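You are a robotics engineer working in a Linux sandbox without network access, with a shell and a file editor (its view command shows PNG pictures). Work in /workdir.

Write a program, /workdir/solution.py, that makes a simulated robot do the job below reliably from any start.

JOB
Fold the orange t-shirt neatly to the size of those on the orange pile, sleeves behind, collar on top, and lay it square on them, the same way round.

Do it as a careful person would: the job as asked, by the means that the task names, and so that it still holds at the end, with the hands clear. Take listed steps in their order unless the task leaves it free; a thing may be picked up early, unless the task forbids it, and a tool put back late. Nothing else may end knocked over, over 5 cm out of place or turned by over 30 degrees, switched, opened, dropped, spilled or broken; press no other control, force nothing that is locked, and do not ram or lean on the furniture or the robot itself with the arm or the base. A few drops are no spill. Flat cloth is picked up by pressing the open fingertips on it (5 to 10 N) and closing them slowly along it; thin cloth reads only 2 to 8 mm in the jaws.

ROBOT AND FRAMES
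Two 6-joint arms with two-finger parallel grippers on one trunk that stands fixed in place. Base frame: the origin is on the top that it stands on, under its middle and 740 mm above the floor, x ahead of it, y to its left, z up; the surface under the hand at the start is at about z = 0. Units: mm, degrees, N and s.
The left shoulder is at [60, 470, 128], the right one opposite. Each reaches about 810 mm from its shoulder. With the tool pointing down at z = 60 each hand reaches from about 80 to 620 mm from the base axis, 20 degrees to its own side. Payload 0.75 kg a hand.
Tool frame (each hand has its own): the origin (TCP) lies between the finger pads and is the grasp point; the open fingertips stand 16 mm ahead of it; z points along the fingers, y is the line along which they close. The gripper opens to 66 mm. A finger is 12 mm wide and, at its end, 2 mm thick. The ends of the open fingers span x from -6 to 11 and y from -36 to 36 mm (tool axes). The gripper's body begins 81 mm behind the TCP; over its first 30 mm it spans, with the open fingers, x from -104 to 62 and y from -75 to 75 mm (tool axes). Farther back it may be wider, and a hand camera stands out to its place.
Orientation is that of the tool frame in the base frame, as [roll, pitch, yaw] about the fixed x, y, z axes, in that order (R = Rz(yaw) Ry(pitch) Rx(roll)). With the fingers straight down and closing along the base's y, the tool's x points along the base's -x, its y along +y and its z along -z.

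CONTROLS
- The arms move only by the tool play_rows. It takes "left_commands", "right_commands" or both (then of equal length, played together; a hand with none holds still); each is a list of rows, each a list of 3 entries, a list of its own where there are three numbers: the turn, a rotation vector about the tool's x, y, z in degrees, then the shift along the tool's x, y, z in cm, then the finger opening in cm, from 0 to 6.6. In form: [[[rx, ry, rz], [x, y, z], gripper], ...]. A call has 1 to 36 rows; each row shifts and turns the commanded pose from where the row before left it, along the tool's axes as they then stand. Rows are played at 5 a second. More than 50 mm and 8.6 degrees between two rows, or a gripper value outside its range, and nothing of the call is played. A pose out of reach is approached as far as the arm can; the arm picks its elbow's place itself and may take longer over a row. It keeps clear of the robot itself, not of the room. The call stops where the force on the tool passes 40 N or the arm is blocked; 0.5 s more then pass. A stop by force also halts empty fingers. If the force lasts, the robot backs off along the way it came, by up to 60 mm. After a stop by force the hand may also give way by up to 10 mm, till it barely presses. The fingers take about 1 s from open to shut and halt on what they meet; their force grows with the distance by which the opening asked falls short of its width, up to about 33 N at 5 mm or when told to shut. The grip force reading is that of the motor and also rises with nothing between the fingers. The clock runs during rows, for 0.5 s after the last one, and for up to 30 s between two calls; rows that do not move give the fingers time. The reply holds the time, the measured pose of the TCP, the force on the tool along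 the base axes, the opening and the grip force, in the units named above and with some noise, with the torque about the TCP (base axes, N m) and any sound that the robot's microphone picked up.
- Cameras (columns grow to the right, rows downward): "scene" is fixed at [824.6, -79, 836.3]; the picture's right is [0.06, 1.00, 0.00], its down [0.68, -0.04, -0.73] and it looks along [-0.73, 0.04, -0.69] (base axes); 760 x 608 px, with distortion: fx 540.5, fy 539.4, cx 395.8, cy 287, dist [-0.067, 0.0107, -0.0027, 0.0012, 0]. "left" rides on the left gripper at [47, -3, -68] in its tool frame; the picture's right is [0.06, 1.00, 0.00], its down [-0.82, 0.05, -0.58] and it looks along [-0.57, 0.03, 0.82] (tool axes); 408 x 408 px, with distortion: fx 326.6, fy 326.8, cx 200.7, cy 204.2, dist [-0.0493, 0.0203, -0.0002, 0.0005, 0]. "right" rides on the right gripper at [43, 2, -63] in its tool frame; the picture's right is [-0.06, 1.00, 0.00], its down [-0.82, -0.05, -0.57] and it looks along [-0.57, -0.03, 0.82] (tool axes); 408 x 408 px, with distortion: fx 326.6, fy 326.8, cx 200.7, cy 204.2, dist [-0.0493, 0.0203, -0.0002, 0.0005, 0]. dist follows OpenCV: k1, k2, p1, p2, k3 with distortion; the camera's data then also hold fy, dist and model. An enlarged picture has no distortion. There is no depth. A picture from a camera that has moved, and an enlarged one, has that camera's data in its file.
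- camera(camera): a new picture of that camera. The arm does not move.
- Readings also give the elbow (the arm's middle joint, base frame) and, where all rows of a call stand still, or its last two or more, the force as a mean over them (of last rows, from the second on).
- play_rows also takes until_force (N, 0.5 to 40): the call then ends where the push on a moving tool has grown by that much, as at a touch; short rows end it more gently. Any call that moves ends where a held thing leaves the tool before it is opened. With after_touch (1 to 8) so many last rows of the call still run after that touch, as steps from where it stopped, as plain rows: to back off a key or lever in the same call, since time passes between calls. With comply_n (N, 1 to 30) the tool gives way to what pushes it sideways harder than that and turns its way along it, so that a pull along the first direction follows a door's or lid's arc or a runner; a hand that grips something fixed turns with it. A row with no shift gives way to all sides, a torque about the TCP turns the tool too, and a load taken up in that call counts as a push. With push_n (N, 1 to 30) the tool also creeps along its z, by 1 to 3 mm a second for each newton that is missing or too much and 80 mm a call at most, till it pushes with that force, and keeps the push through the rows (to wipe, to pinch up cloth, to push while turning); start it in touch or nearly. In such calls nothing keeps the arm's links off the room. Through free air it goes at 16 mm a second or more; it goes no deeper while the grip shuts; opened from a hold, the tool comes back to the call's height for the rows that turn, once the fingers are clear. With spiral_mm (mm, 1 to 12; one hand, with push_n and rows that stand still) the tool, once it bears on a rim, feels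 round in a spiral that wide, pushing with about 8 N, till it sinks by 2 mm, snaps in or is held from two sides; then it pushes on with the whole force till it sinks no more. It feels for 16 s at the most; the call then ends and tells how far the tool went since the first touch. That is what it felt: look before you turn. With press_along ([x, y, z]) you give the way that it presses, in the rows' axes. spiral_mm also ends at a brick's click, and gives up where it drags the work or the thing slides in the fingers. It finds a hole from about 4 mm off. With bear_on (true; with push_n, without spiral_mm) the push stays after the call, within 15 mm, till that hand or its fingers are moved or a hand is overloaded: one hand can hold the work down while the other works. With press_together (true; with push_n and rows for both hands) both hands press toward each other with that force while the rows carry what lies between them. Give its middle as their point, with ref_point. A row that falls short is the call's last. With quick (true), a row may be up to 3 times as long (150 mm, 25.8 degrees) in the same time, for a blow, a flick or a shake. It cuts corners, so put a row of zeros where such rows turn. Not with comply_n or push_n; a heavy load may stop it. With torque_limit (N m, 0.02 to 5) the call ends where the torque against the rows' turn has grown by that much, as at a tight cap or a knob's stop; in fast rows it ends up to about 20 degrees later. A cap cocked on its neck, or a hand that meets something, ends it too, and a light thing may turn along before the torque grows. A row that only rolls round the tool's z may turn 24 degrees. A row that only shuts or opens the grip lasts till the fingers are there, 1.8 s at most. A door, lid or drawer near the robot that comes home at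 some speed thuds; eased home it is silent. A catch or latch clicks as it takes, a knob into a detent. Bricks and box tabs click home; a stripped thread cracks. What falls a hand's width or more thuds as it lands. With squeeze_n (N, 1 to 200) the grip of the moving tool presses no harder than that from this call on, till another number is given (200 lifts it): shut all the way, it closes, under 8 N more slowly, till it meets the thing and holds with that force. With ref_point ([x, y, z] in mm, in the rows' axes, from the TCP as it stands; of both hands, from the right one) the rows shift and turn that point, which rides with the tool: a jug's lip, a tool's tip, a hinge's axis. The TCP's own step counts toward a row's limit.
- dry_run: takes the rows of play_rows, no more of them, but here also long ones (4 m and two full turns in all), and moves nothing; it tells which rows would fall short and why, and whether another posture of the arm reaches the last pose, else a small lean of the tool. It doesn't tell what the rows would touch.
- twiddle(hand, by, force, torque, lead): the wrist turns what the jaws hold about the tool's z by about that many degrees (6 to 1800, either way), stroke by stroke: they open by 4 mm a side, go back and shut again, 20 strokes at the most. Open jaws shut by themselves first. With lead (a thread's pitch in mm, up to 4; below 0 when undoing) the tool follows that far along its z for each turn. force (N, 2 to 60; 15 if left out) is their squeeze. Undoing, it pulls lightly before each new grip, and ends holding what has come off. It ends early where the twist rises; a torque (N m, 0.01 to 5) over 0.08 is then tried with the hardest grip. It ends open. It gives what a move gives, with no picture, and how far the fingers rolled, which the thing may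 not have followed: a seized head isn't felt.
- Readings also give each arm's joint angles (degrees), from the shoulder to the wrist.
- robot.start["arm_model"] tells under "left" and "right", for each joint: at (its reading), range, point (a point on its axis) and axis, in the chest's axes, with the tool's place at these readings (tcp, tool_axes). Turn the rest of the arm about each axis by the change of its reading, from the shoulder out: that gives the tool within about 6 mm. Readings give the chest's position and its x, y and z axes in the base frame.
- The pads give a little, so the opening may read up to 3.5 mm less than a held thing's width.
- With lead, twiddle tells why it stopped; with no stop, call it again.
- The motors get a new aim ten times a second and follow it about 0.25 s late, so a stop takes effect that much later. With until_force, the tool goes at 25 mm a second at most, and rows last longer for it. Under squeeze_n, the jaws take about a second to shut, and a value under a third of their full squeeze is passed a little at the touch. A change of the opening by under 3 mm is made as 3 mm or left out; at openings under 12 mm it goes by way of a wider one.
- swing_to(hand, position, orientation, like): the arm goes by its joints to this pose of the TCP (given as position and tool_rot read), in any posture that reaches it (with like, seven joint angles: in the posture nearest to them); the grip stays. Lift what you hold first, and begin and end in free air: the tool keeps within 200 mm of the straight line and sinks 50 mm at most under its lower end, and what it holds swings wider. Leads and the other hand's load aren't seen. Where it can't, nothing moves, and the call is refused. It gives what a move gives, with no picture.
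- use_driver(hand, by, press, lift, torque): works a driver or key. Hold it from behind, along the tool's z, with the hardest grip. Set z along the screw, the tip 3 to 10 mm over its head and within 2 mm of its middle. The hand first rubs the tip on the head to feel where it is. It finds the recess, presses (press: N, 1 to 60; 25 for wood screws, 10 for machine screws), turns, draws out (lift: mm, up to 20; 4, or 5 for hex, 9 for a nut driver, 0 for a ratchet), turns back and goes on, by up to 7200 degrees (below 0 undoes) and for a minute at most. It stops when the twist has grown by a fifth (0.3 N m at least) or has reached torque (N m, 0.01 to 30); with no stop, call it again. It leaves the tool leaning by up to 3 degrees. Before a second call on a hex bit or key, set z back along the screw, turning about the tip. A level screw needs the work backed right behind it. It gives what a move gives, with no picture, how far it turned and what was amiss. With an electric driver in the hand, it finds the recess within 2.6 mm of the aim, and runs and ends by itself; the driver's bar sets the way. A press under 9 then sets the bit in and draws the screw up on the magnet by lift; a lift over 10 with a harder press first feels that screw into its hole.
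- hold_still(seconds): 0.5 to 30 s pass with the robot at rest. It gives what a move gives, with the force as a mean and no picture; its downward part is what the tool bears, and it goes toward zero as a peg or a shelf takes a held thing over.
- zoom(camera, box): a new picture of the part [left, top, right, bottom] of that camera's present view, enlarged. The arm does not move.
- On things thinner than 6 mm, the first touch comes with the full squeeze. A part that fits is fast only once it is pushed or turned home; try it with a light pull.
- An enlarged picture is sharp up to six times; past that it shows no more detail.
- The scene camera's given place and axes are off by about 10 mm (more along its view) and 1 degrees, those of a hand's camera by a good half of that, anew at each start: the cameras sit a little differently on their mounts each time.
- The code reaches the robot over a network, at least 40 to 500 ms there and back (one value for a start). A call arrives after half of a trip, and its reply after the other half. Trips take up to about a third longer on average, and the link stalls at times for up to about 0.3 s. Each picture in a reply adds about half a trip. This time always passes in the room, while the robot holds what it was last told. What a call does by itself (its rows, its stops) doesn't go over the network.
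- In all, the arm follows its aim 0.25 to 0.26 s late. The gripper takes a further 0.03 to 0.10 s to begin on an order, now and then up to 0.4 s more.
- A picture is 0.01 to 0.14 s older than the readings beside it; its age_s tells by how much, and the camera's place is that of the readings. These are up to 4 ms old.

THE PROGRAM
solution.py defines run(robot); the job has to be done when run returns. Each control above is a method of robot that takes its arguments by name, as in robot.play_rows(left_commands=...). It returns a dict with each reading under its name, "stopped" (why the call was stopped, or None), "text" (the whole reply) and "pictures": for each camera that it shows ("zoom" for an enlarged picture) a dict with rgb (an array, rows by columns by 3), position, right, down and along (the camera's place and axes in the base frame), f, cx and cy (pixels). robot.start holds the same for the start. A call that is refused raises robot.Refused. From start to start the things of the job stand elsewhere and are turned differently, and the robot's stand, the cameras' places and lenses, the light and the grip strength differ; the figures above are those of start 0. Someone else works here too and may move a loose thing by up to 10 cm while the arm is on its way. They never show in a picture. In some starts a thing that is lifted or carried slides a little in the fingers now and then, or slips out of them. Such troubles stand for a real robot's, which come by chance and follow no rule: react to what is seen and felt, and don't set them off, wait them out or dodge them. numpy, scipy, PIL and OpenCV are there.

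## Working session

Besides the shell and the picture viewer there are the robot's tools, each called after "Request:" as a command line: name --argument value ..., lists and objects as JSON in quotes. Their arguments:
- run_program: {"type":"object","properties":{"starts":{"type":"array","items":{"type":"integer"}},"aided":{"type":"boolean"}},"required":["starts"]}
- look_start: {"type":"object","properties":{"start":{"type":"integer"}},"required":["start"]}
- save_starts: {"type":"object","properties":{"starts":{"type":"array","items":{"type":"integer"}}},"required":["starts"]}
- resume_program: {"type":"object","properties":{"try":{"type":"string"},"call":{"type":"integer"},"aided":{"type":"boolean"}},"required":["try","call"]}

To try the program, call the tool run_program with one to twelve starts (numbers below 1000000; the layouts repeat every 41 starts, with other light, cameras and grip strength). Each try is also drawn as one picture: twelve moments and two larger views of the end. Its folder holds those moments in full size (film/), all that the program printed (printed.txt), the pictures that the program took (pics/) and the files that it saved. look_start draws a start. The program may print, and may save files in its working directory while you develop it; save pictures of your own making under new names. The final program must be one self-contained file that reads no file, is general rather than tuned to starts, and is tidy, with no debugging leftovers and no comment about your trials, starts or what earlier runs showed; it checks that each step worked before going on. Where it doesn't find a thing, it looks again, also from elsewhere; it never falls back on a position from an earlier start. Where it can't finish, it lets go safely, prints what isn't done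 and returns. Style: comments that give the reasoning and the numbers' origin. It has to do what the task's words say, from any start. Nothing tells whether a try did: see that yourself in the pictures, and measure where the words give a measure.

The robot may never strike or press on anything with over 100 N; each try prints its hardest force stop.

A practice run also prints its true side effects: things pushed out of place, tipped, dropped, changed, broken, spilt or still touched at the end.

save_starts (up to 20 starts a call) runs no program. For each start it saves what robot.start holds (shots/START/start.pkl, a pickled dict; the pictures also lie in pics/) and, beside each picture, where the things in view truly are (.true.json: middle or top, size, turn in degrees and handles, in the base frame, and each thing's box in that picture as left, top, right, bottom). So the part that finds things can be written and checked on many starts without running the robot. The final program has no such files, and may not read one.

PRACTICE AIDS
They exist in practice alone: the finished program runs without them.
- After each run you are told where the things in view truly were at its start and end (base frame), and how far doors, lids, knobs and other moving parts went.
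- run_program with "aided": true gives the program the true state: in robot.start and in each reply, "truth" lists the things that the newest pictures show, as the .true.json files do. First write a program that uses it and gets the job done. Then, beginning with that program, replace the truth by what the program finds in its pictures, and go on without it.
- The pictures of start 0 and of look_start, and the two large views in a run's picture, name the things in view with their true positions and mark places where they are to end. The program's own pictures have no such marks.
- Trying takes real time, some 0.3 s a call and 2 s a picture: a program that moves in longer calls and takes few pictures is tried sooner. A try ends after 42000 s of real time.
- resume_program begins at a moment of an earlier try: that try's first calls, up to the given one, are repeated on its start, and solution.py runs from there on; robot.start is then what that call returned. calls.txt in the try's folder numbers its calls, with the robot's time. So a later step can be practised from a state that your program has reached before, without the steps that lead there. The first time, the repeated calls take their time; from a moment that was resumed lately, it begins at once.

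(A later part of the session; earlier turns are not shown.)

```bash
cd /workdir/dev; cat a.py g.py
```

```text
# ---------------------------------------------------------------------------
# Taking hold of cloth and carrying it
# ---------------------------------------------------------------------------

HOVER_Z = 85.0     # fingertips clear a heap
AIM_Z = 28.0       # here the lag of the soft joints is read and made up for
PRESS_Z = -3.0     # the cloth is met at 3 mm and the arm gives about 1 mm a newton: 5 to 10 N
PRESS_SLIDE = 5.0  # under that push the soft joints let the fingertips slide this far outward
FELT_MOST = 11.0   # the table is felt up to 7 mm higher than reckoned
LANDING_PACE = 16.0  # mm a row, for the last step down to the table
EMPTY = 1.0        # shut jaws read 0, and 2 to 8 mm with cloth


def solve_path(hand, way, skew, flip, level, give, hover_z):
    """(strain, postures) that hover over the way's first row and go through all its rows, or None.
    The jaws are alike both ways round; flip -1 is the way round opposite to the rows' heading."""
    path, strains = [], []
    for *point, yaw, lean, tilt in [[*way[0, :2], way[0, 2] + hover_z, *way[0, 3:]], *way]:
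        wish = (yaw + skew + 90 * (1 - flip), flip * lean, flip * tilt)
        q = posture(hand, np.array(point), wish[0], level or len(path) < 2, *wish[1:])
        if q is None or (path and np.abs(q - path[-1]).max() > 110):
            return None
        strains.append(1 - forward(hand, q)[3][:, 2] @ tool_axes(*wish)[:, 2])
        if path and strains[-1] > 1 - np.cos(np.radians(give)):
            return None
        path.append(q)
    path = np.array(path)
    if not allowed(hand, np.vstack([between(a, b, 4) for a, b in zip(path, path[1:])]), leeway=5).all():
        return None
    return 3 * strains[1] + strains[-1] + np.mean(strains) + np.abs(path[:, 5]).max() / 1500 + abs(skew) / 100, path


def touches(hand, path, box, postures=slice(None), parts=slice(None)):
    """Whether these parts of the arm come within 5 mm of a box on the table, in these postures of the path."""
    centres = balls(hand, path[postures])[..., parts, :]
    beyond = np.concatenate([np.abs(box.local(centres[..., :2])) - (box.length / 2, box.width / 2),
                             centres[..., 2:] - box.top], -1)
    return (distance(np.maximum(beyond, 0), 0) < BALL_RADII[parts] + 5).any()


class Carry:
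    """One grip with one or both hands, and the way that the fingertips go from there."""

    def __init__(self, ways, opening=44.0, pace=ROW_MM, skews=(0, 25, -25), level=False, give=180.0, hover_z=HOVER_Z,
                 boxes=()):
        """ways: for each hand rows of x, y, z, the heading of the ridge in its jaws, lean and tilt.
        skews: by how much the ridge may be turned where the arm could not reach otherwise.
        level: the tilt is kept all the way. give: by how many degrees the fingers may point otherwise.
        boxes: things to keep clear of, each as the arguments of touches after the postures."""
        self.ways = {hand: np.pad(way, ((0, 0), (0, 6 - way.shape[1]))) for hand, way in ways.items()}
        self.opening, self.pace = opening, pace
        self.footprint = None  # points round where the cloth will lie
        self.paths, self.strain = {}, np.inf
        choices = []
        for hand, way in self.ways.items():
            found = []
            for skew in skews:
                if min((strain for strain, _ in found), default=1) > 0.6 or (len(ways) == 2 and len(skews) > 3):
                    found += filter(None, (solve_path(hand, way, skew, flip, level, give, hover_z) for flip in (1, -1)))
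            found = [(strain, path) for strain, path in found if not any(touches(hand, path, *box) for box in boxes)]
            if not found:
                return
            choices.append(found)
        for chosen in sorted(product(*choices), key=lambda chosen: sum(strain for strain, _ in chosen)):
            paths = {hand: path for hand, (_, path) in zip(ways, chosen)}
            if len(ways) == 1 or arm_gap(paths) > ARM_GAP:
                self.paths, self.strain = paths, sum(strain for strain, _ in chosen)
                return

    @property
    def possible(self):
        return np.isfinite(self.strain)

    def postures(self, number):
        """Number 0 hovers, number 1 is at the first row."""
        return {hand: path[number] for hand, path in self.paths.items()}

    def __len__(self):
        return 1 + len(next(iter(self.ways.values())))


def easiest(carries):
    return min((carry for carry in carries if carry and carry.possible), key=lambda carry: carry.strain, default=None)


def first_possible(costs, build, traits, tries=30):
    """The cheapest candidate that the arms can carry out. Those whose traits are less than 1
    from a failed one's would likely fail too, and so move down the list."""
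    ranks = costs.copy()
    for _ in range(tries):
        number = np.argmin(ranks)
        if np.isinf(ranks[number]):
            break
        carry = build(number)
        if carry and carry.possible:
            carry.strain += costs[number] / 30
            return carry
        ranks[distance(traits, traits[number]) < 1] += 8
        ranks[number] = np.inf
    return None


def pinch_strain(hand, points, yaws):
    """For many points at once: by how much the hand must lean to pinch there; inf where it cannot."""
    leans = np.arange(-45.0, 46, 15)
    strain = np.full(len(points), np.inf)
    for flip in (0, 180):
        axes = tool_axes(np.asarray(yaws, float)[..., None] + flip, leans)
        good = reaches(hand, lifted(points, 0.0)[:, None], axes, 36)
        strain = np.minimum(strain, np.where(good, 3 - 3 * np.cos(np.radians(leans)), np.inf).min(1))
    return strain


def smooth(corners, spacing=70.0):
    """Rows along a polyline, no more than spacing mm and 45 degrees of heading apart."""
    corners = np.array(corners, float)
    rows = [corners[0]]
    for a, b in zip(corners, corners[1:]):
        count = max(1, distance(a[:3], b[:3]) / spacing, np.abs(a - b)[3:4].sum() / 45)
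        rows += list(between(a, b, int(np.ceil(count))))
    return np.array(rows)


def hover(arms, carry):
    hands = list(carry.paths)
    for hand in HANDS:
        if hand not in hands:
            arms.go_park(hand)
    for order in (hands, hands[::-1], hands):
        if all(arms.travel(hand, carry.paths[hand][0], carry.opening) for hand in order):
            return
        arms.go_park()
    raise Blocked('no way to the cloth')


def check_grip(arms, hands):
    if min(arms.width(hand) for hand in hands) < EMPTY:
        raise Blocked('no cloth in the fingers')


def shut(arms, postures):
    arms.play([(postures, 0.0, ROW_MM)])
    arms.holding = set(postures)
    check_grip(arms, postures)


def press_z(hand, q):
    """The arm is the stiffer the nearer to its foot it presses."""
    return np.interp(distance(fingertip(hand, q)[:2], SHOULDER[hand][:2]), [230, 420], [0, PRESS_Z])


def pinch(arms, carry):
    hover(arms, carry)
    down = carry.postures(1)
    over = {hand: shifted(hand, q, [0, 0, AIM_Z]) for hand, q in down.items()}
    arms.play([(over, None, 30)])
    pressed = {}
    for hand, q in down.items():
        lag = np.clip(fingertip(hand, over[hand]) - arms.tip(hand), -10, 10)
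        inward = unit(SHOULDER[hand][:2] - arms.tip(hand)[:2])
        pressed[hand] = shifted(hand, q, lag + [*PRESS_SLIDE * inward, press_z(hand, q)])
    arms.play([(pressed, None, 14)])
    shut(arms, pressed)
    log('pinched', [(h, arms.tip(h), fingertip(h, down[h]), arms.width(h)) for h in down])  #D


def follow(arms, carry, first=2, last=None):
    heights = np.min([way[:, 2] for way in carry.ways.values()], 0)
    arms.play([(carry.postures(number), None, carry.pace if heights[number - 1] > 16 else LANDING_PACE)
               for number in range(first, last or len(carry))])
    check_grip(arms, carry.paths)


def feel_table(arms, postures):
    """Sets the fingertips down where they should just meet the table, and tells how much higher they do."""
    over = {hand: shifted(hand, q, [0, 0, 22]) for hand, q in postures.items()}
    arms.play([(over, None, 20)])
    lags = {hand: np.clip(fingertip(hand, q) - arms.tip(hand), -10, 10) for hand, q in over.items()}
    arms.play([({hand: shifted(hand, q, lags[hand] + [0, 0, press_z(hand, q) + 1]) for hand, q in postures.items()}, None, 10)])
    felt = {hand: (arms.tip(hand) - fingertip(hand, q))[2] for hand, q in postures.items()}
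    log('  felt', felt)  #D
    if max(felt.values()) > FELT_MOST:
        raise Blocked('the fingertips came down on something')
    return felt


def glide(arms, stretches, rises, pace, most=(np.inf, np.inf)):
    """Follows lists of postures, each hand higher by its rise. After each list the soft joints' lag
    is read and made up for. most: how far a hand may lag and ride up. Returns the last aims."""
    lags = {hand: np.array([0, 0, 2.0]) for hand in rises}
    for stretch in stretches:
        aims = [{hand: shifted(hand, q, lags[hand] + [0, 0, rises[hand]]) for hand, q in postures.items()}
                for postures in stretch]
        arms.play([(postures, None, pace) for postures in aims])
        for hand, q in stretch[-1].items():
            short = fingertip(hand, q) + [0, 0, rises[hand]] - arms.tip(hand)
            if np.hypot(*short[:2]) > most[0] or -short[2] > most[1]:
                raise Blocked('the fingertips are held up')
            lags[hand] += np.array([0.5, 0.5, 0.8]) * np.clip(short, -8, 8)
    return aims[-1]


def let_go(arms, hands, opening, outs=None):
    """Opens a little, so as not to shove the cloth, draws the fingers out of it and rises.
    outs: each hand's way out; along its fingers if not given."""
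    def next_step(postures, choices):
        postures = dict(postures)
        for hand, q in postures.items():
            postures[hand] = next((choice for choice in choices(hand, q) if allowed(hand, choice, 10)
                                   and arms.keeps_apart({**postures, hand: choice})), q)
        return postures

    def ways_out(hand, q):
        out = outs[hand] if outs else np.array([0, 0, 4]) - 26 * forward(hand, q)[3][:, 2]
        return [shifted(hand, q, part * out) for part in (1, 0.6)]

    def ways_up(hand, q):
        # Where the arm is too short to rise straight, it swings up from the shoulder.
        return [shifted(hand, q, [0, 0, 65]), q - [0, 7, 0, 0, 0, 0], shifted(hand, q, [0, 0, 30])]

    here = {hand: arms.aim(hand) for hand in hands}
    free = next_step(here, ways_out)
    arms.holding = set()
    with suppress(Blocked):
        arms.play([(here, opening, ROW_MM)])
    with suppress(Blocked):
        arms.play([(free, None, 18), (next_step(free, ways_up), None, 30)])


def pinch_and_carry(arms, carry):
    pinch(arms, carry)
    follow(arms, carry)
    let_go(arms, list(carry.paths), carry.opening - 16)


def release(arms, hands, opening):
    """Lets go; cloth that a stopped move has left hanging is lowered first."""
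    for hand in sorted(arms.holding):
        tip, lowered = arms.tip(hand), None
        if tip[2] > 130 and arms.width(hand) > EMPTY:
            lowered = posture(hand, np.r_[tip[:2], 100.0], heading(-forward(hand, arms.aim(hand))[3][:, 0]))
        if lowered is not None and len(arms.route(hand, lowered, floor=60.0) or ()) == 1:
            with suppress(Blocked):
                arms.play([({hand: lowered}, None, 30)])
    let_go(arms, hands, opening)


# ---------------------------------------------------------------------------
# Where there is room
# ---------------------------------------------------------------------------

TO_ROBOT = np.minimum(distance(GRID, 0) - POLE_FOOT_RADIUS,
                      np.min([distance(GRID, SHOULDER[hand][:2]) for hand in HANDS], 0) - ARM_FOOT_RADIUS)


class Room:
    """The free part of the table."""

    def __init__(self, pile, far_edge):
        x, y = GRID[..., 0], GRID[..., 1]
        self.pile, self.far_edge = pile, far_edge
        self.to_ends = np.minimum.reduce([x + 70, y - FREE_Y[0] - WALL_GAP, FREE_Y[1] - WALL_GAP - y])
        self.to_edge = np.minimum(far_edge - x, self.to_ends)
        self.to_things = np.minimum(signed_distance(polygon_mask(pile.corners())) - 8, TO_ROBOT)
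        self.clearance = np.minimum(self.to_things, self.to_edge)

    def crowding(self, points, margin=25.0):
        """How much points (..., n, 2) lack of their margin to anything."""
        return (np.maximum(margin - map_value(self.clearance, points), 0)**2).mean(-1)**0.5


def placings(step=30.0, angle_step=15.0):
    """A grid of places and headings on the table: the places, the headings and their unit vectors."""
    x, y, angle = (part.ravel() for part in np.meshgrid(
        np.arange(30.0, 620, step), np.arange(-420.0, 421, step), np.arange(0.0, 360, angle_step)))
    return np.c_[x, y], angle, directions_of(angle)


def placed(shape, places, directions):
    """A shape (n, 2) at each of the places, its x along each of the directions."""
    lefts = directions[..., ::-1] * (-1, 1)
    return places[..., None, :] + shape[..., :1] * directions[..., None, :] + shape[..., 1:] * lefts[..., None, :]


def stretch(hand, points, easy=570.0):
    """How far points lie beyond where the hand reaches with its fingers about down."""
    far = distance(points, SHOULDER[hand][:2])
    return np.maximum(far - easy, 0) + np.maximum(230 - far, 0)


# ---------------------------------------------------------------------------
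# Spreading the shirt
# ---------------------------------------------------------------------------

HANG_Z = 535.0   # the shirt's longest line, from a hem corner to the far sleeve, hangs free
LAY_Z = 12.0
# Where on the pattern the corners are pinched. For the last lay the jaws take only the hem's very
# edge, since a deeper bite leaves a ridge along it.
HEM_GRIP, HEM_OPENING = np.array([8.0, 140.0]), 36.0
CORNER_GRIP, CUFF_GRIP = np.array([17.0, 140.0]), np.array([322.0, 225.0])
PRINT = np.array([[268.0, 0.0], [325.0, 0.0]])  # the print's light and dark part
HEM_DROP, CUFF_DROP, ENDS_DROP = 420.0, 345.0, 290.0  # how far the shirt hangs below each pair of grips
CHANGE_OF_HANDS = 60.0  # what an extra lay costs, in the measure of the other costs


def nearest_alike(yaw, wanted):
    """The jaws are alike both ways round: yaw or its opposite, whichever is nearer to wanted."""
    return wanted + wrap(2 * (yaw - wanted)) / 2


def tip_near(mask, point, size=40.0):
    """Where to pinch the cloth's tip at point, and the heading in which the tip points."""
    cells = GRID[mask].astype(float)
    grip = cells[distance(cells, point) < size].mean(0)
    return grip, heading(grip - cells[distance(cells, point) < 2 * size].mean(0))


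def corner_near(mask, point, outward):
    """The mask's point near this one that stands out most in the given direction."""
    points = outline(mask)
    away = distance(points, point)
    points = points[away < away.min() + 45]
    return points[np.argmax(points @ outward)]


def farthest_pair(mask):
    points = outline(mask)[::3]
    spans = distance(points[:, None], points)
    return points[list(np.unravel_index(spans.argmax(), spans.shape))]


def plan_line(room, grip, yaw, surface=0.0):
    """One hand hangs the shirt up by grip and lays it down in a line, so that its lowest corner trails."""
    places, angles, directions = placings()
    line = placed(np.array([[x, y] for x in np.linspace(-260, 290, 10) for y in (-70, 0, 70)]), places, directions)
    tails, ends = places - 260 * directions, places + 260 * directions
    shared = 2 * room.crowding(line) + 0.02 * distance(tails, grip) + 0.5 * np.maximum(np.abs(ends[:, 1]) - 430, 0)
    traits = np.c_[places / 50, 3 * directions]
    options = []
    for hand in HANDS:
        turned = yaw + np.array([0.0, 30, -30, 60, -60, 90])
        strains = pinch_strain(hand, np.tile(grip, (6, 1)), turned) + np.abs(turned - yaw) / 100
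        if np.isinf(strains.min()):
            continue
        # The run-up may come in at an angle, where the arm would not reach straight behind the line.
        bends = np.array([0.0, -35, 35, -70, 70])
        run_ups = tails - 150 * directions_of(angles + bends[:, None])
        reaches = distance(run_ups, SHOULDER[hand][:2])
        run_up_costs = (0.05 * np.abs(bends)[:, None] + 0.3 * np.maximum(reaches - 620, 0) + 1000 * (reaches > 670)
                        + 0.2 * np.maximum(70 - map_value(room.to_things, run_ups), 0)
                        + 0.6 * np.maximum(150 - distance(run_ups, 0), 0))
        starts = run_ups[run_up_costs.argmin(0), np.arange(len(angles))]
        costs = (shared + run_up_costs.min(0) + 0.3 * stretch(hand, ends)
                 + 0.3 * stretch(other(hand), tails + 70 * directions))

        def build(n):
            # Up high the arm reaches farthest with the hand in line with it.
            first, top, last = (heading(point - SHOULDER[hand][:2]) for point in (grip, starts[n], ends[n]))
            first, last = nearest_alike(turned[strains.argmin()], first), nearest_alike(angles[n], last)
            carry = Carry({hand: smooth([
                [*grip, surface, first], [*grip, surface + 110, first], [*(grip + starts[n]) / 2, 400, top],
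                [*starts[n], HANG_Z, top], [*tails[n], HANG_Z - 40, top],
                [*(tails[n] + 130 * directions[n]), HANG_Z - 120, top],
                [*(ends[n] - 30 * directions[n]), 45, last], [*ends[n], LAY_Z, last]], 120)},
                skews=(0,), boxes=[(room.pile, slice(3 if surface else 0, None))])
            carry.footprint = line[n]
            return carry
        options.append(first_possible(costs, build, traits))
    return easiest(options)


class Lays:
    """Ways in which both hands lift the shirt by two grips, stretch it and lay it down, trailing."""

    def __init__(self, room, grips, span, drop, sides=(1, -1), opening=44.0):
        """The cloth hangs down by drop. The hands lead toward the given sides of the line
        from the first grip to the second (1: its left)."""
        self.room, self.grips, self.span, self.drop, self.sides, self.opening = room, grips, span, drop, sides, opening

    def best(self, costs, ends, angles, run=None):
        """The best of the lays that end at ends, leading along angles, after a run of that length."""
        directions = directions_of(angles)
        starts = ends - (run or self.drop + 50) * directions
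        costs = costs + 0.5 * np.maximum(110 - distance(starts, 0), 0)
        options = []
        for first_hand in HANDS:
            # Lines are headings from the right hand to the left one; past 115 degrees off y the arms would cross.
            line_now = 90 + wrap(heading(SIDE[first_hand] * (self.grips[0] - self.grips[1])) - 90)
            within = all(min(pinch_strain(hand, np.tile(grip, (3, 1)), line_now + np.array([0, 25, -25]))) < np.inf
                         for hand, grip in zip((first_hand, other(first_hand)), self.grips))
            for side in self.sides if within and abs(line_now - 90) < 115 else ():
                lines = 90 + wrap(angles + 90 * side * SIDE[first_hand] - 90)
                halves = self.span / 2 * directions_of(lines)
                stretches = np.array([stretch(hand, at + SIDE[hand] * halves, easy)
                                      for hand in HANDS for at, easy in ((starts, 620), (ends, 570))])
                effort = 0.03 * np.abs(lines - line_now) + 0.05 * np.abs(lines - 90) + 0.3 * stretches.sum(0)
                carry = first_possible(np.where((np.abs(lines - 90) < 110) & (stretches < 130).all(0), costs + effort, np.inf),
                                       lambda n: self._carry(line_now, lines[n], starts[n], ends[n]),
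                                       np.c_[ends / 50, 3 * directions])
                if carry:
                    carry.side = side
                    carry.released = [carry.ways[hand][-1, :2] for hand in (first_hand, other(first_hand))]
                    options.append(carry)
        return easiest(options)

    def _carry(self, line_now, line, start, end):
        middle, apart_now, high = np.mean(self.grips, 0), distance(*self.grips), self.drop + 10
        direction = unit(end - start)
        # A shallow touch-down makes the cloth trail instead of piling up.
        poses = smooth([[*middle, 0, line_now, apart_now], [*middle, 90, line_now, apart_now],
                        [*(middle + start) / 2, 0.75 * high, (line_now + line) / 2, self.span],
                        [*start, high, line, self.span], [*(start + 0.28 * (end - start)), high - 70, line, self.span],
                        [*(end - 30 * direction), 40, line, self.span], [*end, LAY_Z, line, self.span]], 80)
        offsets = lifted(poses[:, 4:] / 2 * directions_of(poses[:, 3]), 0.0)
        carry = Carry({hand: np.c_[poses[:, :3] + SIDE[hand] * offsets, poses[:, 3]] for hand in HANDS}, self.opening,
                      boxes=[(self.room.pile,)])
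        carry.direction = direction
        carry.footprint = placed(np.array([[x, y * max(200, self.span / 2)] for x in (20, 20 - self.drop)
                                           for y in (-1, 1)]), end, direction)
        return carry

    def anywhere(self, by_cuffs=False):
        """Wherever there is room; by the cuffs, so that the hem can best be taken next."""
        places, angles, directions = placings()
        shape = np.array([[x, y] for x in np.linspace(-0.5, 0.5, 7) * self.drop for y in np.linspace(-245, 245, 7)])
        costs = 2 * self.room.crowding(placed(shape, places, directions))
        ends = places + (self.drop / 2 - 20) * directions
        if by_cuffs:
            near = costs < costs.min() + 70
            costs[~near] = np.inf
            costs[near] += np.minimum(hem_access(ends[near] - (CUFF_GRIP - HEM_GRIP)[0] * directions[near], angles[near]),
                                      CHANGE_OF_HANDS)
        return self.best(costs, ends, angles)

    def onto(self, lie):
        """The lay by the hem's corners that leaves the shirt lying so."""
        held = np.array([[HEM_GRIP[0] + self.opening / 2, 0.0]])
        return self.best(np.zeros(1), lie.unfolded(held), np.array([lie.angle + 180]))

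    def crosswise(self):
        """A short lay that leaves the hem about along x, so that the hands can change corners."""
        ends, angles, directions = placings(20.0, 10.0)
        shape = np.array([[x, y] for x in (20, -80, -180, -280) for y in np.linspace(-160, 160, 5)])
        across = (np.abs(directions[:, 0]) < 0.3) & (np.abs(ends[:, 1]) < 250)
        ends, angles, directions = ends[across], angles[across], directions[across]
        costs = 2 * self.room.crowding(placed(shape, ends, directions)) + hem_access(ends, angles + 180)
        return self.best(costs, ends, angles, run=260.0)


def hem_access(middles, angles):
    """How awkward it is to take the hem of shirts that lie back up, collar toward angles, with the
    left hand at the left corner, as the last lay needs it; inf where that cannot be done."""
    costs = np.where(np.abs(wrap(angles)) < 106, 0.05 * np.abs(wrap(angles)), np.inf)
    for hand in HANDS:
        good = np.isfinite(costs)
        corners = middles[good] + SIDE[hand] * (HEM_GRIP[1] + 8) * directions_of(angles[good] + 90)
        costs[good] += 20 * np.min([pinch_strain(hand, corners, angles[good] + 90 + skew) + abs(skew) / 100
                                    for skew in (0, 25, -25)], 0)
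    return costs


def facing(lie, marks, back_up):
    """1 if the part of the shirt before the fold has its front up, else -1.
    marks: where the print's two parts are seen, if they are. back_up: it was laid so."""
    beyond = lie.beyond(lie.unfolded(PRINT))
    for mark, spot, past in zip(marks, lie.on_table(PRINT), beyond):
        if mark is not None and distance(mark, spot) < 70 and abs(past) > 20:
            return -np.sign(past)
    if back_up:
        return -1
    return np.sign(beyond[np.argmax(np.abs(beyond))]) * (1 if all(mark is None for mark in marks) else -1)


def corner_grip(lie, mask, corner, grip):
    """Where to pinch a corner of the pattern: grip, moved as far as the mask shows the corner to be off."""
    at, inside, pinched = lie.on_table(np.array([corner, corner + 20 * unit(PATTERN_MIDDLE - corner), grip]))
    return corner_near(mask, at, unit(at - inside)) + pinched - at


def flaws(lie, mask):
    """By how many mm the shirt's outline departs from the flat pattern's. A tucked sleeve does
    not count, and a pleat at the hem counts little, since both end up inside."""
    edge = [[x, y] for x in np.linspace(40, 230, 6) for y in (-HEM[1], HEM[1])] + [[22, y] for y in (-120, -60, 0, 60, 120)]
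    edge += [mirrored(point, side) for point in (NECK_SIDE, NECK, (NECK_SIDE + SHOULDER_SEAM) / 2) for side in (1, -1)]
    return max(map_value(signed_distance(mask), lie.unfolded(np.array(edge))).max(),
               lie.outline_distance(outline(mask)).max() - 15)
```

```bash
cd /workdir/dev; cat f.py u.py w.py
```

```text
# ---------------------------------------------------------------------------
# Folding
# ---------------------------------------------------------------------------

SLEEVE_X = 318.0  # where along the pattern the sleeves are pinched
HEM_BITE = 24.0   # and how far from the hem the sides are; farther in, the corner flops back
# The side folds taper toward the hem. That gives the flaps there enough cloth to stay down,
# and makes up for the width that the cross fold squeezes out of them.
HEM_TAPER = 8.0
SIDE_SPARE = 2.0   # the side folds lie this far beyond the pile's half width
STICKS_OUT = 22.0  # a smaller flap does not stay down when it is turned over
SIDE_LOOP, CROSS_LOOP = 33.0, 14.0  # cloth that the round of a fold and the pinched ridge take up
SHOULDER_Y = 68.0                   # the cross fold's grips hold both the shoulder and the sleeve's flap
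COLLAR_EXTRA = 20.0                 # the collar's tips stand out beyond the shoulders
FOLD_X = 310.0                      # any nearer, and the hands could not lay the collar down beside the pole
# The arcs of the folds: part of the way, height as a part of the flap's length, part of the last tilt.
# A side goes over high, so that it hangs and does not shove the shirt.
SIDE_ARC = ((0, 0.3, 0), (0.2, 0.7, 0), (0.5, 0.87, 0.3), (0.8, 0.62, 0.7), (1.04, 0.2, 1), (1, 0, 1))
# The collar's half is let down hanging straight. If it leaned over, the sleeves would swing open under it.
CROSS_ARC = ((0.25, 0.52, 0), (0.5, 0.95, 0.2), (0.65, 0.7, 0.3), (0.8, 0.42, 0.5), (0.93, 0.17, 1), (1.02, 0.08, 1), (1, 0, 1))


def fold_place(room):
    """Where both hands reach all of the flat shirt: straight ahead, hem near, the collar on the table."""
    return Lie(np.clip(room.far_edge - NECK_SIDE[0] - 6, 85, 122) + PATTERN_MIDDLE[0], 0.0, 0.0)


def edge_at(mask, start, direction):
    """How far from start the mask ends along direction."""
    steps = np.arange(0.0, 320)
    return steps[map_value(mask, start + steps[:, None] * direction) > 0.5].max(initial=0)


def side_edges(lie, mask, side, stations):
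    """How far the shirt reaches to one side of its middle line at these x of the pattern."""
    return np.array([edge_at(mask, lie.unfolded(np.array([x, 0.0])), side * left_of(lie.up)) for x in stations])


def tracked(lie, mask, open_sides):
    """The pattern's place from the parts of the outline that no fold has changed."""
    points = outline(mask)
    numbers = before = np.r_[lie.origin, lie.angle]
    for tolerance in (12, 5, 3):
        x, y = Lie(*numbers).on_pattern(points).T
        use = (x > 370) & (np.abs(y) < 72)
        for side in open_sides:
            use |= (x > 45) & (x < 225) & (side * y > 0)
        if use.sum() < 30:
            break
        # The collar alone tells little of the angle; without a side, the hem is taken to have stayed.
        def misfit(n):
            hem_moved = Lie(*before).on_pattern(Lie(*n).unfolded(np.zeros(2)))[1]
            return np.r_[Lie(*n).outline_distance(points[use]), np.full(0 if open_sides else 20, hem_moved)]
        numbers = least_squares(misfit, numbers, loss='cauchy', f_scale=tolerance, x_scale=(1, 1, 0.3)).x
    return Lie(*numbers)


def along_strip(lie, mask):
    """The Lie moved onto the middle line of the strip that the side folds have left."""
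    stations = np.arange(130.0, 380, 20)
    middles = (side_edges(lie, mask, 1, stations) - side_edges(lie, mask, -1, stations)) / 2
    slope, offset = np.polyfit(stations - PATTERN_MIDDLE[0], middles, 1)
    return Lie(*(lie.origin + offset * left_of(lie.up)), lie.angle + np.degrees(np.arctan(slope)))


def fold_way(edge, goal, inward, bite, opening, arc, land, last_tilt):
    """The way that turns the cloth's edge over from edge to goal. The inner finger bites this far
    in from the edge and the outer one stands on the table, so little cloth is gathered.
    The fingers end at the height land, pointing back at the fold, as the cloth runs."""
    start, end = edge + bite * inward, goal - bite * inward
    free = distance(start, end) / 2 + 5
    rows = [[*(start - opening / 2 * inward), 0, 0]]
    rows += [[*(start + part * (end - start)), land + height * free, swing * last_tilt] for part, height, swing in arc]
    return np.array([[x, y, z, heading(inward) - 90, 0, tilt] for x, y, z, tilt in rows])


def side_way(lie, side, x, reach, goal, last_tilt):
    """The way for the edge at x of the pattern, from reach to goal beside the middle line."""
    edge, landing = lie.unfolded(np.array([[x, side * reach], [x, side * goal]]))
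    return fold_way(edge, landing, -side * left_of(lie.up), 25.0, 36.0, SIDE_ARC, 14.0, last_tilt)


def plan_side_fold(lie, side, grips, pile):
    """One or both hands turn a side over. grips: (x, reach, goal) for each, the hem's first."""
    options = []
    for tilt in (-50.0, -25.0, 0.0):
        ways = [side_way(lie, side, *grip, tilt if grip[0] > 150 else -45.0) for grip in grips]
        # The far hand comes across to the hem, which it only reaches with its jaws askew.
        options += [Carry(dict(zip(hands, ways)), 36.0, 22.0, (0, 25, -25, 45, -45), boxes=[(pile,)])
                    for hands in (HANDS, HANDS[::-1])]
        for carry in options[-2:]:
            carry.strain += (50 + tilt) / 500
    return easiest(options)


def cross_fold_x(length):
    """Where on the pattern to fold across, for the collar's half to come out this long."""
    return NECK_SIDE[0] - length - COLLAR_EXTRA - CROSS_LOOP


def tow_for(lie, length):
    """By how much the strip has to be drawn away from the robot before it is folded across."""
    return max(FOLD_X - lie.unfolded(np.array([cross_fold_x(length), 0.0]))[0], 0) * lie.up


def plan_cross_fold(lie, edges, length):
    """Both hands turn the shoulders at edges over onto the hem."""
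    fold, tow = cross_fold_x(length), tow_for(lie, length)
    ways = []
    for edge, opposite in zip(edges, edges[::-1]):
        x, y = lie.on_pattern(edge)
        goal = lie.unfolded(np.array([2 * fold + CROSS_LOOP - x, y]))
        way = fold_way(edge + tow, goal + tow, -lie.up, 38.0, 44.0, CROSS_ARC, 22.0, -40.0)[[0, *range(len(CROSS_ARC) + 1)]]
        # The pinch itself draws the cloth on by some 14 mm, which the tow need not.
        way[0, :2] -= tow
        way[1, :3] += [*(-14 * lie.up), 20]
        # The hands are wider than the grips are apart, so their fingers lean toward each other.
        way[:, 4] = np.sign(toward(way[0, 3]) @ (opposite - edge))
        ways.append(way)
    # A lean that had to change on the way would twist the shoulder.
    for give, skews, leans in ((9.0, (0,), (30, 38, 46)), (16.0, (0,), (38, 46, 54)), (30.0, (0, 20, -20), (38, 46))):
        for lean, hands in product(leans, (HANDS, HANDS[::-1])):
            carry = Carry({hand: way * [1, 1, 1, 1, lean, 1] for hand, way in zip(hands, ways)}, 44.0, 30.0, skews, give=give)
            if carry.possible:
                return carry
    return None


def folded_at(lie, pile):
    """Where the folded shirt will lie."""
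    middle = lie.unfolded(np.array([cross_fold_x(pile.length) - pile.length / 2, 0.0])) + tow_for(lie, pile.length)
    return Stack(middle, -lie.up, pile.width, pile.length, FOLDED_TOP)


# ---------------------------------------------------------------------------
# Sliding the pile
# ---------------------------------------------------------------------------
# The pile may lie where the shirt has to be spread, or where only one arm reaches. So it is slid
# aside, or within reach of both, and back to its place in the end. Pushed by two open fingertips
# it moves like a car: straight on or in a bend, but hardly sideways.

PUSH_Z = 1.5         # any higher, and the fingertips would slip in between the shirts
PUSH_RUN = 32.0      # they come down this far behind the pile
PUSH_LEANS = (16.0, 24.0, 32.0)  # the least lean keeps the tips down best; more keeps the hand off the top shirt
SPIN_RADIUS = 105.0  # how far from its middle the pile bears on the table, on average
HOPELESS = 36.0      # in pushes, the cost of a pose that leads nowhere
# A lattice of poses: x, y and heading.
LATTICE_FROM, LATTICE_STEP, LATTICE_SHAPE = np.array([-120.0, -700.0, 0.0]), np.array([20.0, 20.0, 10.0]), (42, 71, 36)
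LATTICE = LATTICE_FROM + LATTICE_STEP * np.moveaxis(np.indices(LATTICE_SHAPE), 0, -1)


def lattice_cells(poses):
    cells = np.rint((poses - LATTICE_FROM) / LATTICE_STEP).astype(np.int32)
    return np.ravel_multi_index(tuple(np.moveaxis(cells, -1, 0)), LATTICE_SHAPE, mode=('clip', 'clip', 'wrap'))


def lattice_value(values, poses):
    cells = np.moveaxis((poses - LATTICE_FROM) / LATTICE_STEP, -1, 0)
    return ndimage.map_coordinates(values.reshape(LATTICE_SHAPE), cells, order=1, mode='grid-wrap')


def composed(poses, local):
    """Poses (..., n, 3) given in the axes of other poses (..., 3), in the table's axes."""
    return np.concatenate([placed(local[..., :2], poses[..., :2], directions_of(poses[..., 2])),
                           poses[..., None, 2:] + local[..., 2:]], -1)


@cache
def push_reach(hand):
    """Whether the hand can push, at each pose of the lattice."""
    axes = [tool_axes(LATTICE[0, 0, :, 2] + 90 * (1 - flip), flip * lean) for flip in (1, -1) for lean in PUSH_LEANS[::2]]
    return np.any([reaches(hand, lifted(LATTICE[..., :2], PUSH_Z), each, 36) for each in axes], 0).ravel()


class Pushes:
    """A set of pushes on the pile's four sides, in its own axes."""

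    def __init__(self, pile, lengths, swings, slants, count):
        """swings: how far it turns. slants: its course off the side's normal; at more than
        about 10 degrees the fingertips would slip along the cloth."""
        face, length, swing, slant = (part.reshape(-1, 1) for part in np.meshgrid([0, 90, 180, 270], lengths, swings, slants))
        depth, breadth = np.where(face % 180 == 0, [[[pile.length]], [[pile.width]]], [[[pile.width]], [[pile.length]]]) / 2
        # To turn the pile, the force has to pass its middle on the outside of the bend.
        aside = -SPIN_RADIUS**2 * np.radians(swing) / length - depth * np.tan(np.radians(slant))
        most = breadth - FULLY_OPEN / 2 - 18
        parts = np.r_[0, np.linspace(0, 1, count)]
        chords = length * parts * np.sinc(swing * parts / 360)
        ways = np.dstack([chords[..., None] * directions_of(face + slant + swing * parts / 2), swing * parts])
        contacts = np.dstack(np.broadcast_arrays(-depth - PUSH_RUN * (np.arange(count + 1) == 0), np.clip(aside, -most, most), 0))
        fingers = composed(ways + face[..., None] * (0, 0, 1), contacts[:, :, None])[:, :, 0]
        good = (np.abs(aside) < most + 15)[:, 0]
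        self.ways, self.fingers = ways[good, 2:], fingers[good]
        self.costs = (1 + length / 600 + (slant / 10)**2 + 0.3 * (aside / 70)**2)[good, 0]
        # A long push misses by about a step of the lattice.
        self.doubts = np.minimum(length / 300 + np.abs(swing) / 120, 1)[good, 0]


class Haul:
    """How many pushes it takes from every pose of the pile to a goal, misses included."""

    def __init__(self, room, pile, shirt, goal_costs):
        """shirt: a box to keep clear of, or None. goal_costs rates poses; inf where they are no goal."""
        self.shirt, self.goal_costs, self.visited = shirt, goal_costs, []
        to_shirt = signed_distance(polygon_mask(shirt.corners())) if shirt else np.full(TO_ROBOT.shape, 999.0)
        # On a short table the pile may stand out over the far edge a little.
        to_far = room.far_edge - GRID[..., 0]
        clearance = np.minimum.reduce([TO_ROBOT, room.to_ends + 15, to_far + np.clip(590 - room.far_edge, 0, 85)])
        gaps = np.ravel([map_value(clearance, placed(pile.rim(), part[..., :2], directions_of(part[..., 2]))).min(-1)
                         for part in LATTICE])
        if shirt:
            gaps = np.minimum(gaps, pile.gaps(LATTICE, shirt).ravel() - 8)
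        on_table = (room.far_edge - LATTICE[..., 0] > 55).ravel()
        self.risks = np.where((gaps > -16) & on_table, (np.maximum(25 - gaps, 0) / 22)**2, np.inf)
        free = map_value(np.minimum.reduce([TO_ROBOT - 25, room.to_ends + 15, to_far - 15, to_shirt - 25]), LATTICE[..., :2]) > 0
        self.pushable = [free.ravel() & push_reach(hand) for hand in HANDS]

        pushes = Pushes(pile, [20, 40, 70, 110, 160, 220], [0, 10, -10, 20, -20, 40, -40, 60, -60], [0], 5)
        states = np.nonzero(np.isfinite(self.risks))[0]
        poses = LATTICE.reshape(-1, 3)
        moves = []
        for chunk in np.array_split(states, 1 + len(states) // 200):
            costs, ends = self._outcomes(poses[chunk], pushes)
            moves.append((chunk, np.float32(costs), np.int32(lattice_cells(ends))))
        goals = goal_costs(poses[states])
        self.further, values = np.full((2, len(self.risks)), HOPELESS, np.float32)
        for _ in range(24):
            values[states] = np.minimum(goals, self.further[states])
            self.blurred = ndimage.gaussian_filter(values.reshape(LATTICE_SHAPE), (0.8, 0.8, 0.5), mode='wrap').ravel()
            at_risk = self.blurred - values
            for chunk, costs, ends in moves:
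                self.further[chunk] = (costs + values[ends] + pushes.doubts * at_risk[ends]).min(1, initial=HOPELESS)

    def _outcomes(self, poses, pushes):
        """For each of the poses and each push: its cost, and the pose after it."""
        ways = composed(poses[:, None], pushes.ways)
        fingers = lattice_cells(composed(poses[:, None], pushes.fingers))
        possible = np.any([pushable[fingers].all(-1) for pushable in self.pushable], 0)
        return np.where(possible, pushes.costs + self.risks[lattice_cells(ways)].max(-1), np.inf), ways[:, :, -1]

    def remaining(self, poses):
        return lattice_value(self.blurred, poses)

    def next_push(self, pile):
        """The Carry of the best push from here, with the pose that it should lead to; or None."""
        pushes = Pushes(pile, np.arange(16.0, 235, 12), np.arange(-60.0, 61, 4), [0, 5, -5], 11)
        (costs,), (ends,) = self._outcomes(pile.pose[None], pushes)
        # The lattice may promise more than the arms can do; they must not go to and fro for that.
        self.visited.append(pile.pose)
        again = sum((distance(ends[:, :2], pose[:2]) < 35) & (np.abs(wrap(ends[:, 2] - pose[2])) < 10) for pose in self.visited)
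        values = np.minimum(self.goal_costs(ends), lattice_value(self.further, ends) + 1.5 * again)
        totals = costs + values + pushes.doubts * np.maximum(self.remaining(ends) - values, 0)

        def build(n):
            poses = composed(pile.pose, pushes.fingers[n])
            # The fingers are to touch the pile, the rest of the hand is not.
            boxes = [(pile, 2, slice(len(HAND_BALLS) - 2))] + [(self.shirt,)] * bool(self.shirt)
            for lean in PUSH_LEANS:
                way = np.c_[lifted(poses[:, :2], 0.0), poses[:, 2], np.full(len(poses), lean)]
                if carry := easiest(Carry({hand: way}, FULLY_OPEN, 20.0, (0,), level=True, give=9.0, hover_z=125.0, boxes=boxes)
                                    for hand in HANDS):
                    carry.leads_to = ends[n]
                    log('  push to', ends[n], 'total %.1f' % totals[n], 'lean', lean)  #D
                    return carry
            return None

        traits = pushes.fingers[:, (0, -1)].reshape(-1, 6) / 25
        return first_possible(np.where(totals < HOPELESS - 6, 8 * totals, np.inf), build, traits, tries=60)


def push(arms, carry):
    (hand, path), = carry.paths.items()
    hover(arms, carry)
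    felt = feel_table(arms, carry.postures(1))
    count = np.clip(distance(*carry.ways[hand][[2, -1], :2]) // 45, 1, 5)
    stretches = [[1, 2], *np.array_split(np.arange(3, len(path)), int(count))]
    glide(arms, [[carry.postures(number) for number in stretch] for stretch in stretches],
          {hand: felt[hand] + PUSH_Z}, carry.pace, most=(32, 9))
    let_go(arms, [hand], FULLY_OPEN, {hand: np.r_[-24 * toward(carry.ways[hand][-1, 3]), 12]})


# ---------------------------------------------------------------------------
# Onto the pile
# ---------------------------------------------------------------------------
# Hung from one hand a folded shirt falls apart, and dragged it shoves the pile's top shirt off.
# So each hand slides a finger under one side, near the collar, and holds all layers there.

SCOOP_TILT, SCOOP_OPENING = -55.0, 60.0  # any flatter, and the finger rail would meet the table
SCOOP_RUN, SCOOP_DEPTH = 24.0, 36.0      # the lower finger glides from this far outside to this far under
# From the lower fingertip to the middle between both, forward and up.
SCOOP_AHEAD, SCOOP_RISE = (SCOOP_OPENING / 2 + 1) * toward(-SCOOP_TILT)
FROM_FOLD = 135.0  # the hem's half still reaches well between the fingers
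TAUT = 11.0        # each hand draws this far outward, or the shirt sags between them
# The fold's end droops, by about 80 mm. On this arc it meets the pile's edge whatever its droop, and is
# then drawn taut. Rows of how far the grips are from that edge, and how high over the pile; at the
# last height the lower finger can drop, as the jaws open, without dragging the pile.
LAY_ARC = np.array([[35, 145], [45, 112], [72, 82], [102, 60], [118, 44], [FROM_FOLD - 5, 31]])
PATS_AT = (-62.0, -24.0, 18.0)  # along the shirt, where the fold and the sleeves puff it up


def plan_transfer(stack, mask, pile):
    """The Carry that takes the folded shirt from the table onto the pile, or None."""
    spine = stack.point(np.array([FROM_FOLD - stack.length / 2, 0.0]))
    first = heading(stack.up)
    last = first + wrap(heading(pile.up) - first)
    fold_end = pile.centre - (stack.length + pile.length) / 4 * pile.up
    arc = [[*(fold_end + along * pile.up), pile.top + high, last] for along, high in LAY_ARC]
    poses = np.vstack([[*spine, 70, first], [*(spine - 20 * stack.up), 140, first],
                       smooth([[*(spine - 30 * stack.up), arc[0][2], first], arc[0]], 80), arc[1:]])
    ways = {}
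    for side in (1, -1):
        out = side * left_of(stack.up)
        reach = edge_at(mask, spine, out) - SCOOP_AHEAD
        rows = [[*(spine + (reach + step) * out), SCOOP_RISE, first] for step in (SCOOP_RUN, -SCOOP_DEPTH)]
        rows += [[*((x, y) + side * (reach - SCOOP_DEPTH + TAUT * (z > 70)) * toward(angle + 90)), z, angle]
                 for x, y, z, angle in poses]
        ways['left' if out[1] > 0 else 'right'] = np.c_[np.array(rows) + [0, 0, 0, 90 * side - 90],
                                                        np.tile([0, SCOOP_TILT], (len(rows), 1))]
    return easiest([Carry(ways, SCOOP_OPENING, 22.0, (0,), give=20.0, boxes=[(pile, slice(5))])])


def plan_pats(pile, along):
    """Both hands' open fingers, laid low, press the shirt on the pile flat from both sides."""
    options = []
    for lean in (50.0, 38.0):
        ways = {}
        for side in (1, -1):
            inward = -side * left_of(pile.up)
            tip = pile.point(np.array([along, side * 36.0]))
            ways['left' if inward[1] < 0 else 'right'] = np.array(
                [[*tip, pile.top + high, heading(inward), lean] for high in (9, 75)])
        options.append(Carry(ways, FULLY_OPEN, 16.0, (0,), level=True, give=12.0, hover_z=70.0))
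    return next((carry for carry in options if carry.possible), None)


def transfer_costs(stack, pile, poses):
    """For many poses of the pile: below 1 where both hands can lay the shirt on it, even if a push
    should miss by a few centimetres, else inf."""
    ups = directions_of(poses[:, 2])
    # The hands need the room at the shirt's sides, so the pile has to stay behind them.
    behind = FROM_FOLD - stack.length / 2 - stack.local(placed(pile.rim(), poses[:, :2], ups))[..., 0].max(-1)
    # An arm reaches the start of the arc while its wrist is less than 600 mm from its shoulder.
    wrists = placed(np.array([[LAY_ARC[0, 0] - pile.length / 2, -230.0 * SIDE[hand]] for hand in HANDS]), poses[:, :2], ups)
    spans = distance(wrists, [SHOULDER[hand][:2] for hand in HANDS]).max(-1)
    costs = np.max([(65 - behind) / 23, (spans - 520) / 65, (42 - pile.gaps(poses, stack)) / 26,
                    np.abs(wrap(poses[:, 2] - stack.pose[2])) / 36], 0)
    return np.where(costs < 1, costs, np.inf)


def scoop(arms, carry):
    hover(arms, carry)
    felt = feel_table(arms, carry.postures(1))
    # A tilted finger jams if it presses while it slides, so it keeps 2 mm above the table.
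    steps = [[{hand: shifted(hand, path[1], part * (carry.ways[hand][1] - carry.ways[hand][0])[:3])
               for hand, path in carry.paths.items()}] for part in np.linspace(0, 1, 6)]
    shut(arms, glide(arms, steps, {hand: height + 2 for hand, height in felt.items()}, 8))
    return felt


def transfer(arms, carry):
    felt = scoop(arms, carry)
    log('  scooped', {h: (arms.tip(h), arms.width(h)) for h in HANDS})  #D
    try:
        follow(arms, carry, 3, len(carry) - 5)
        glide(arms, [[carry.postures(number) for number in numbers] for numbers in ((-5,), (-4, -3), (-2,), (-1,))],
              felt, carry.pace)
        check_grip(arms, HANDS)
    except Blocked:
        # What a hand still holds goes back to the bare table, the way it came.
        reached = 1 + np.argmin(distance(carry.ways['left'][:, :3], arms.tip('left')))
        arms.play([(carry.postures(number), None, carry.pace) for number in range(max(reached, 3), 2, -1)])
        raise
    let_go(arms, HANDS, 30.0, {hand: np.r_[55 * toward(way[-1, 3] + 90), 16] for hand, way in carry.ways.items()})


def pat(arms, pile):
    for along in PATS_AT:
        if carry := plan_pats(pile, along):
            with suppress(Blocked):
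                hover(arms, carry)
                arms.play([(carry.postures(1), None, carry.pace), (carry.postures(2), None, 30)])
```

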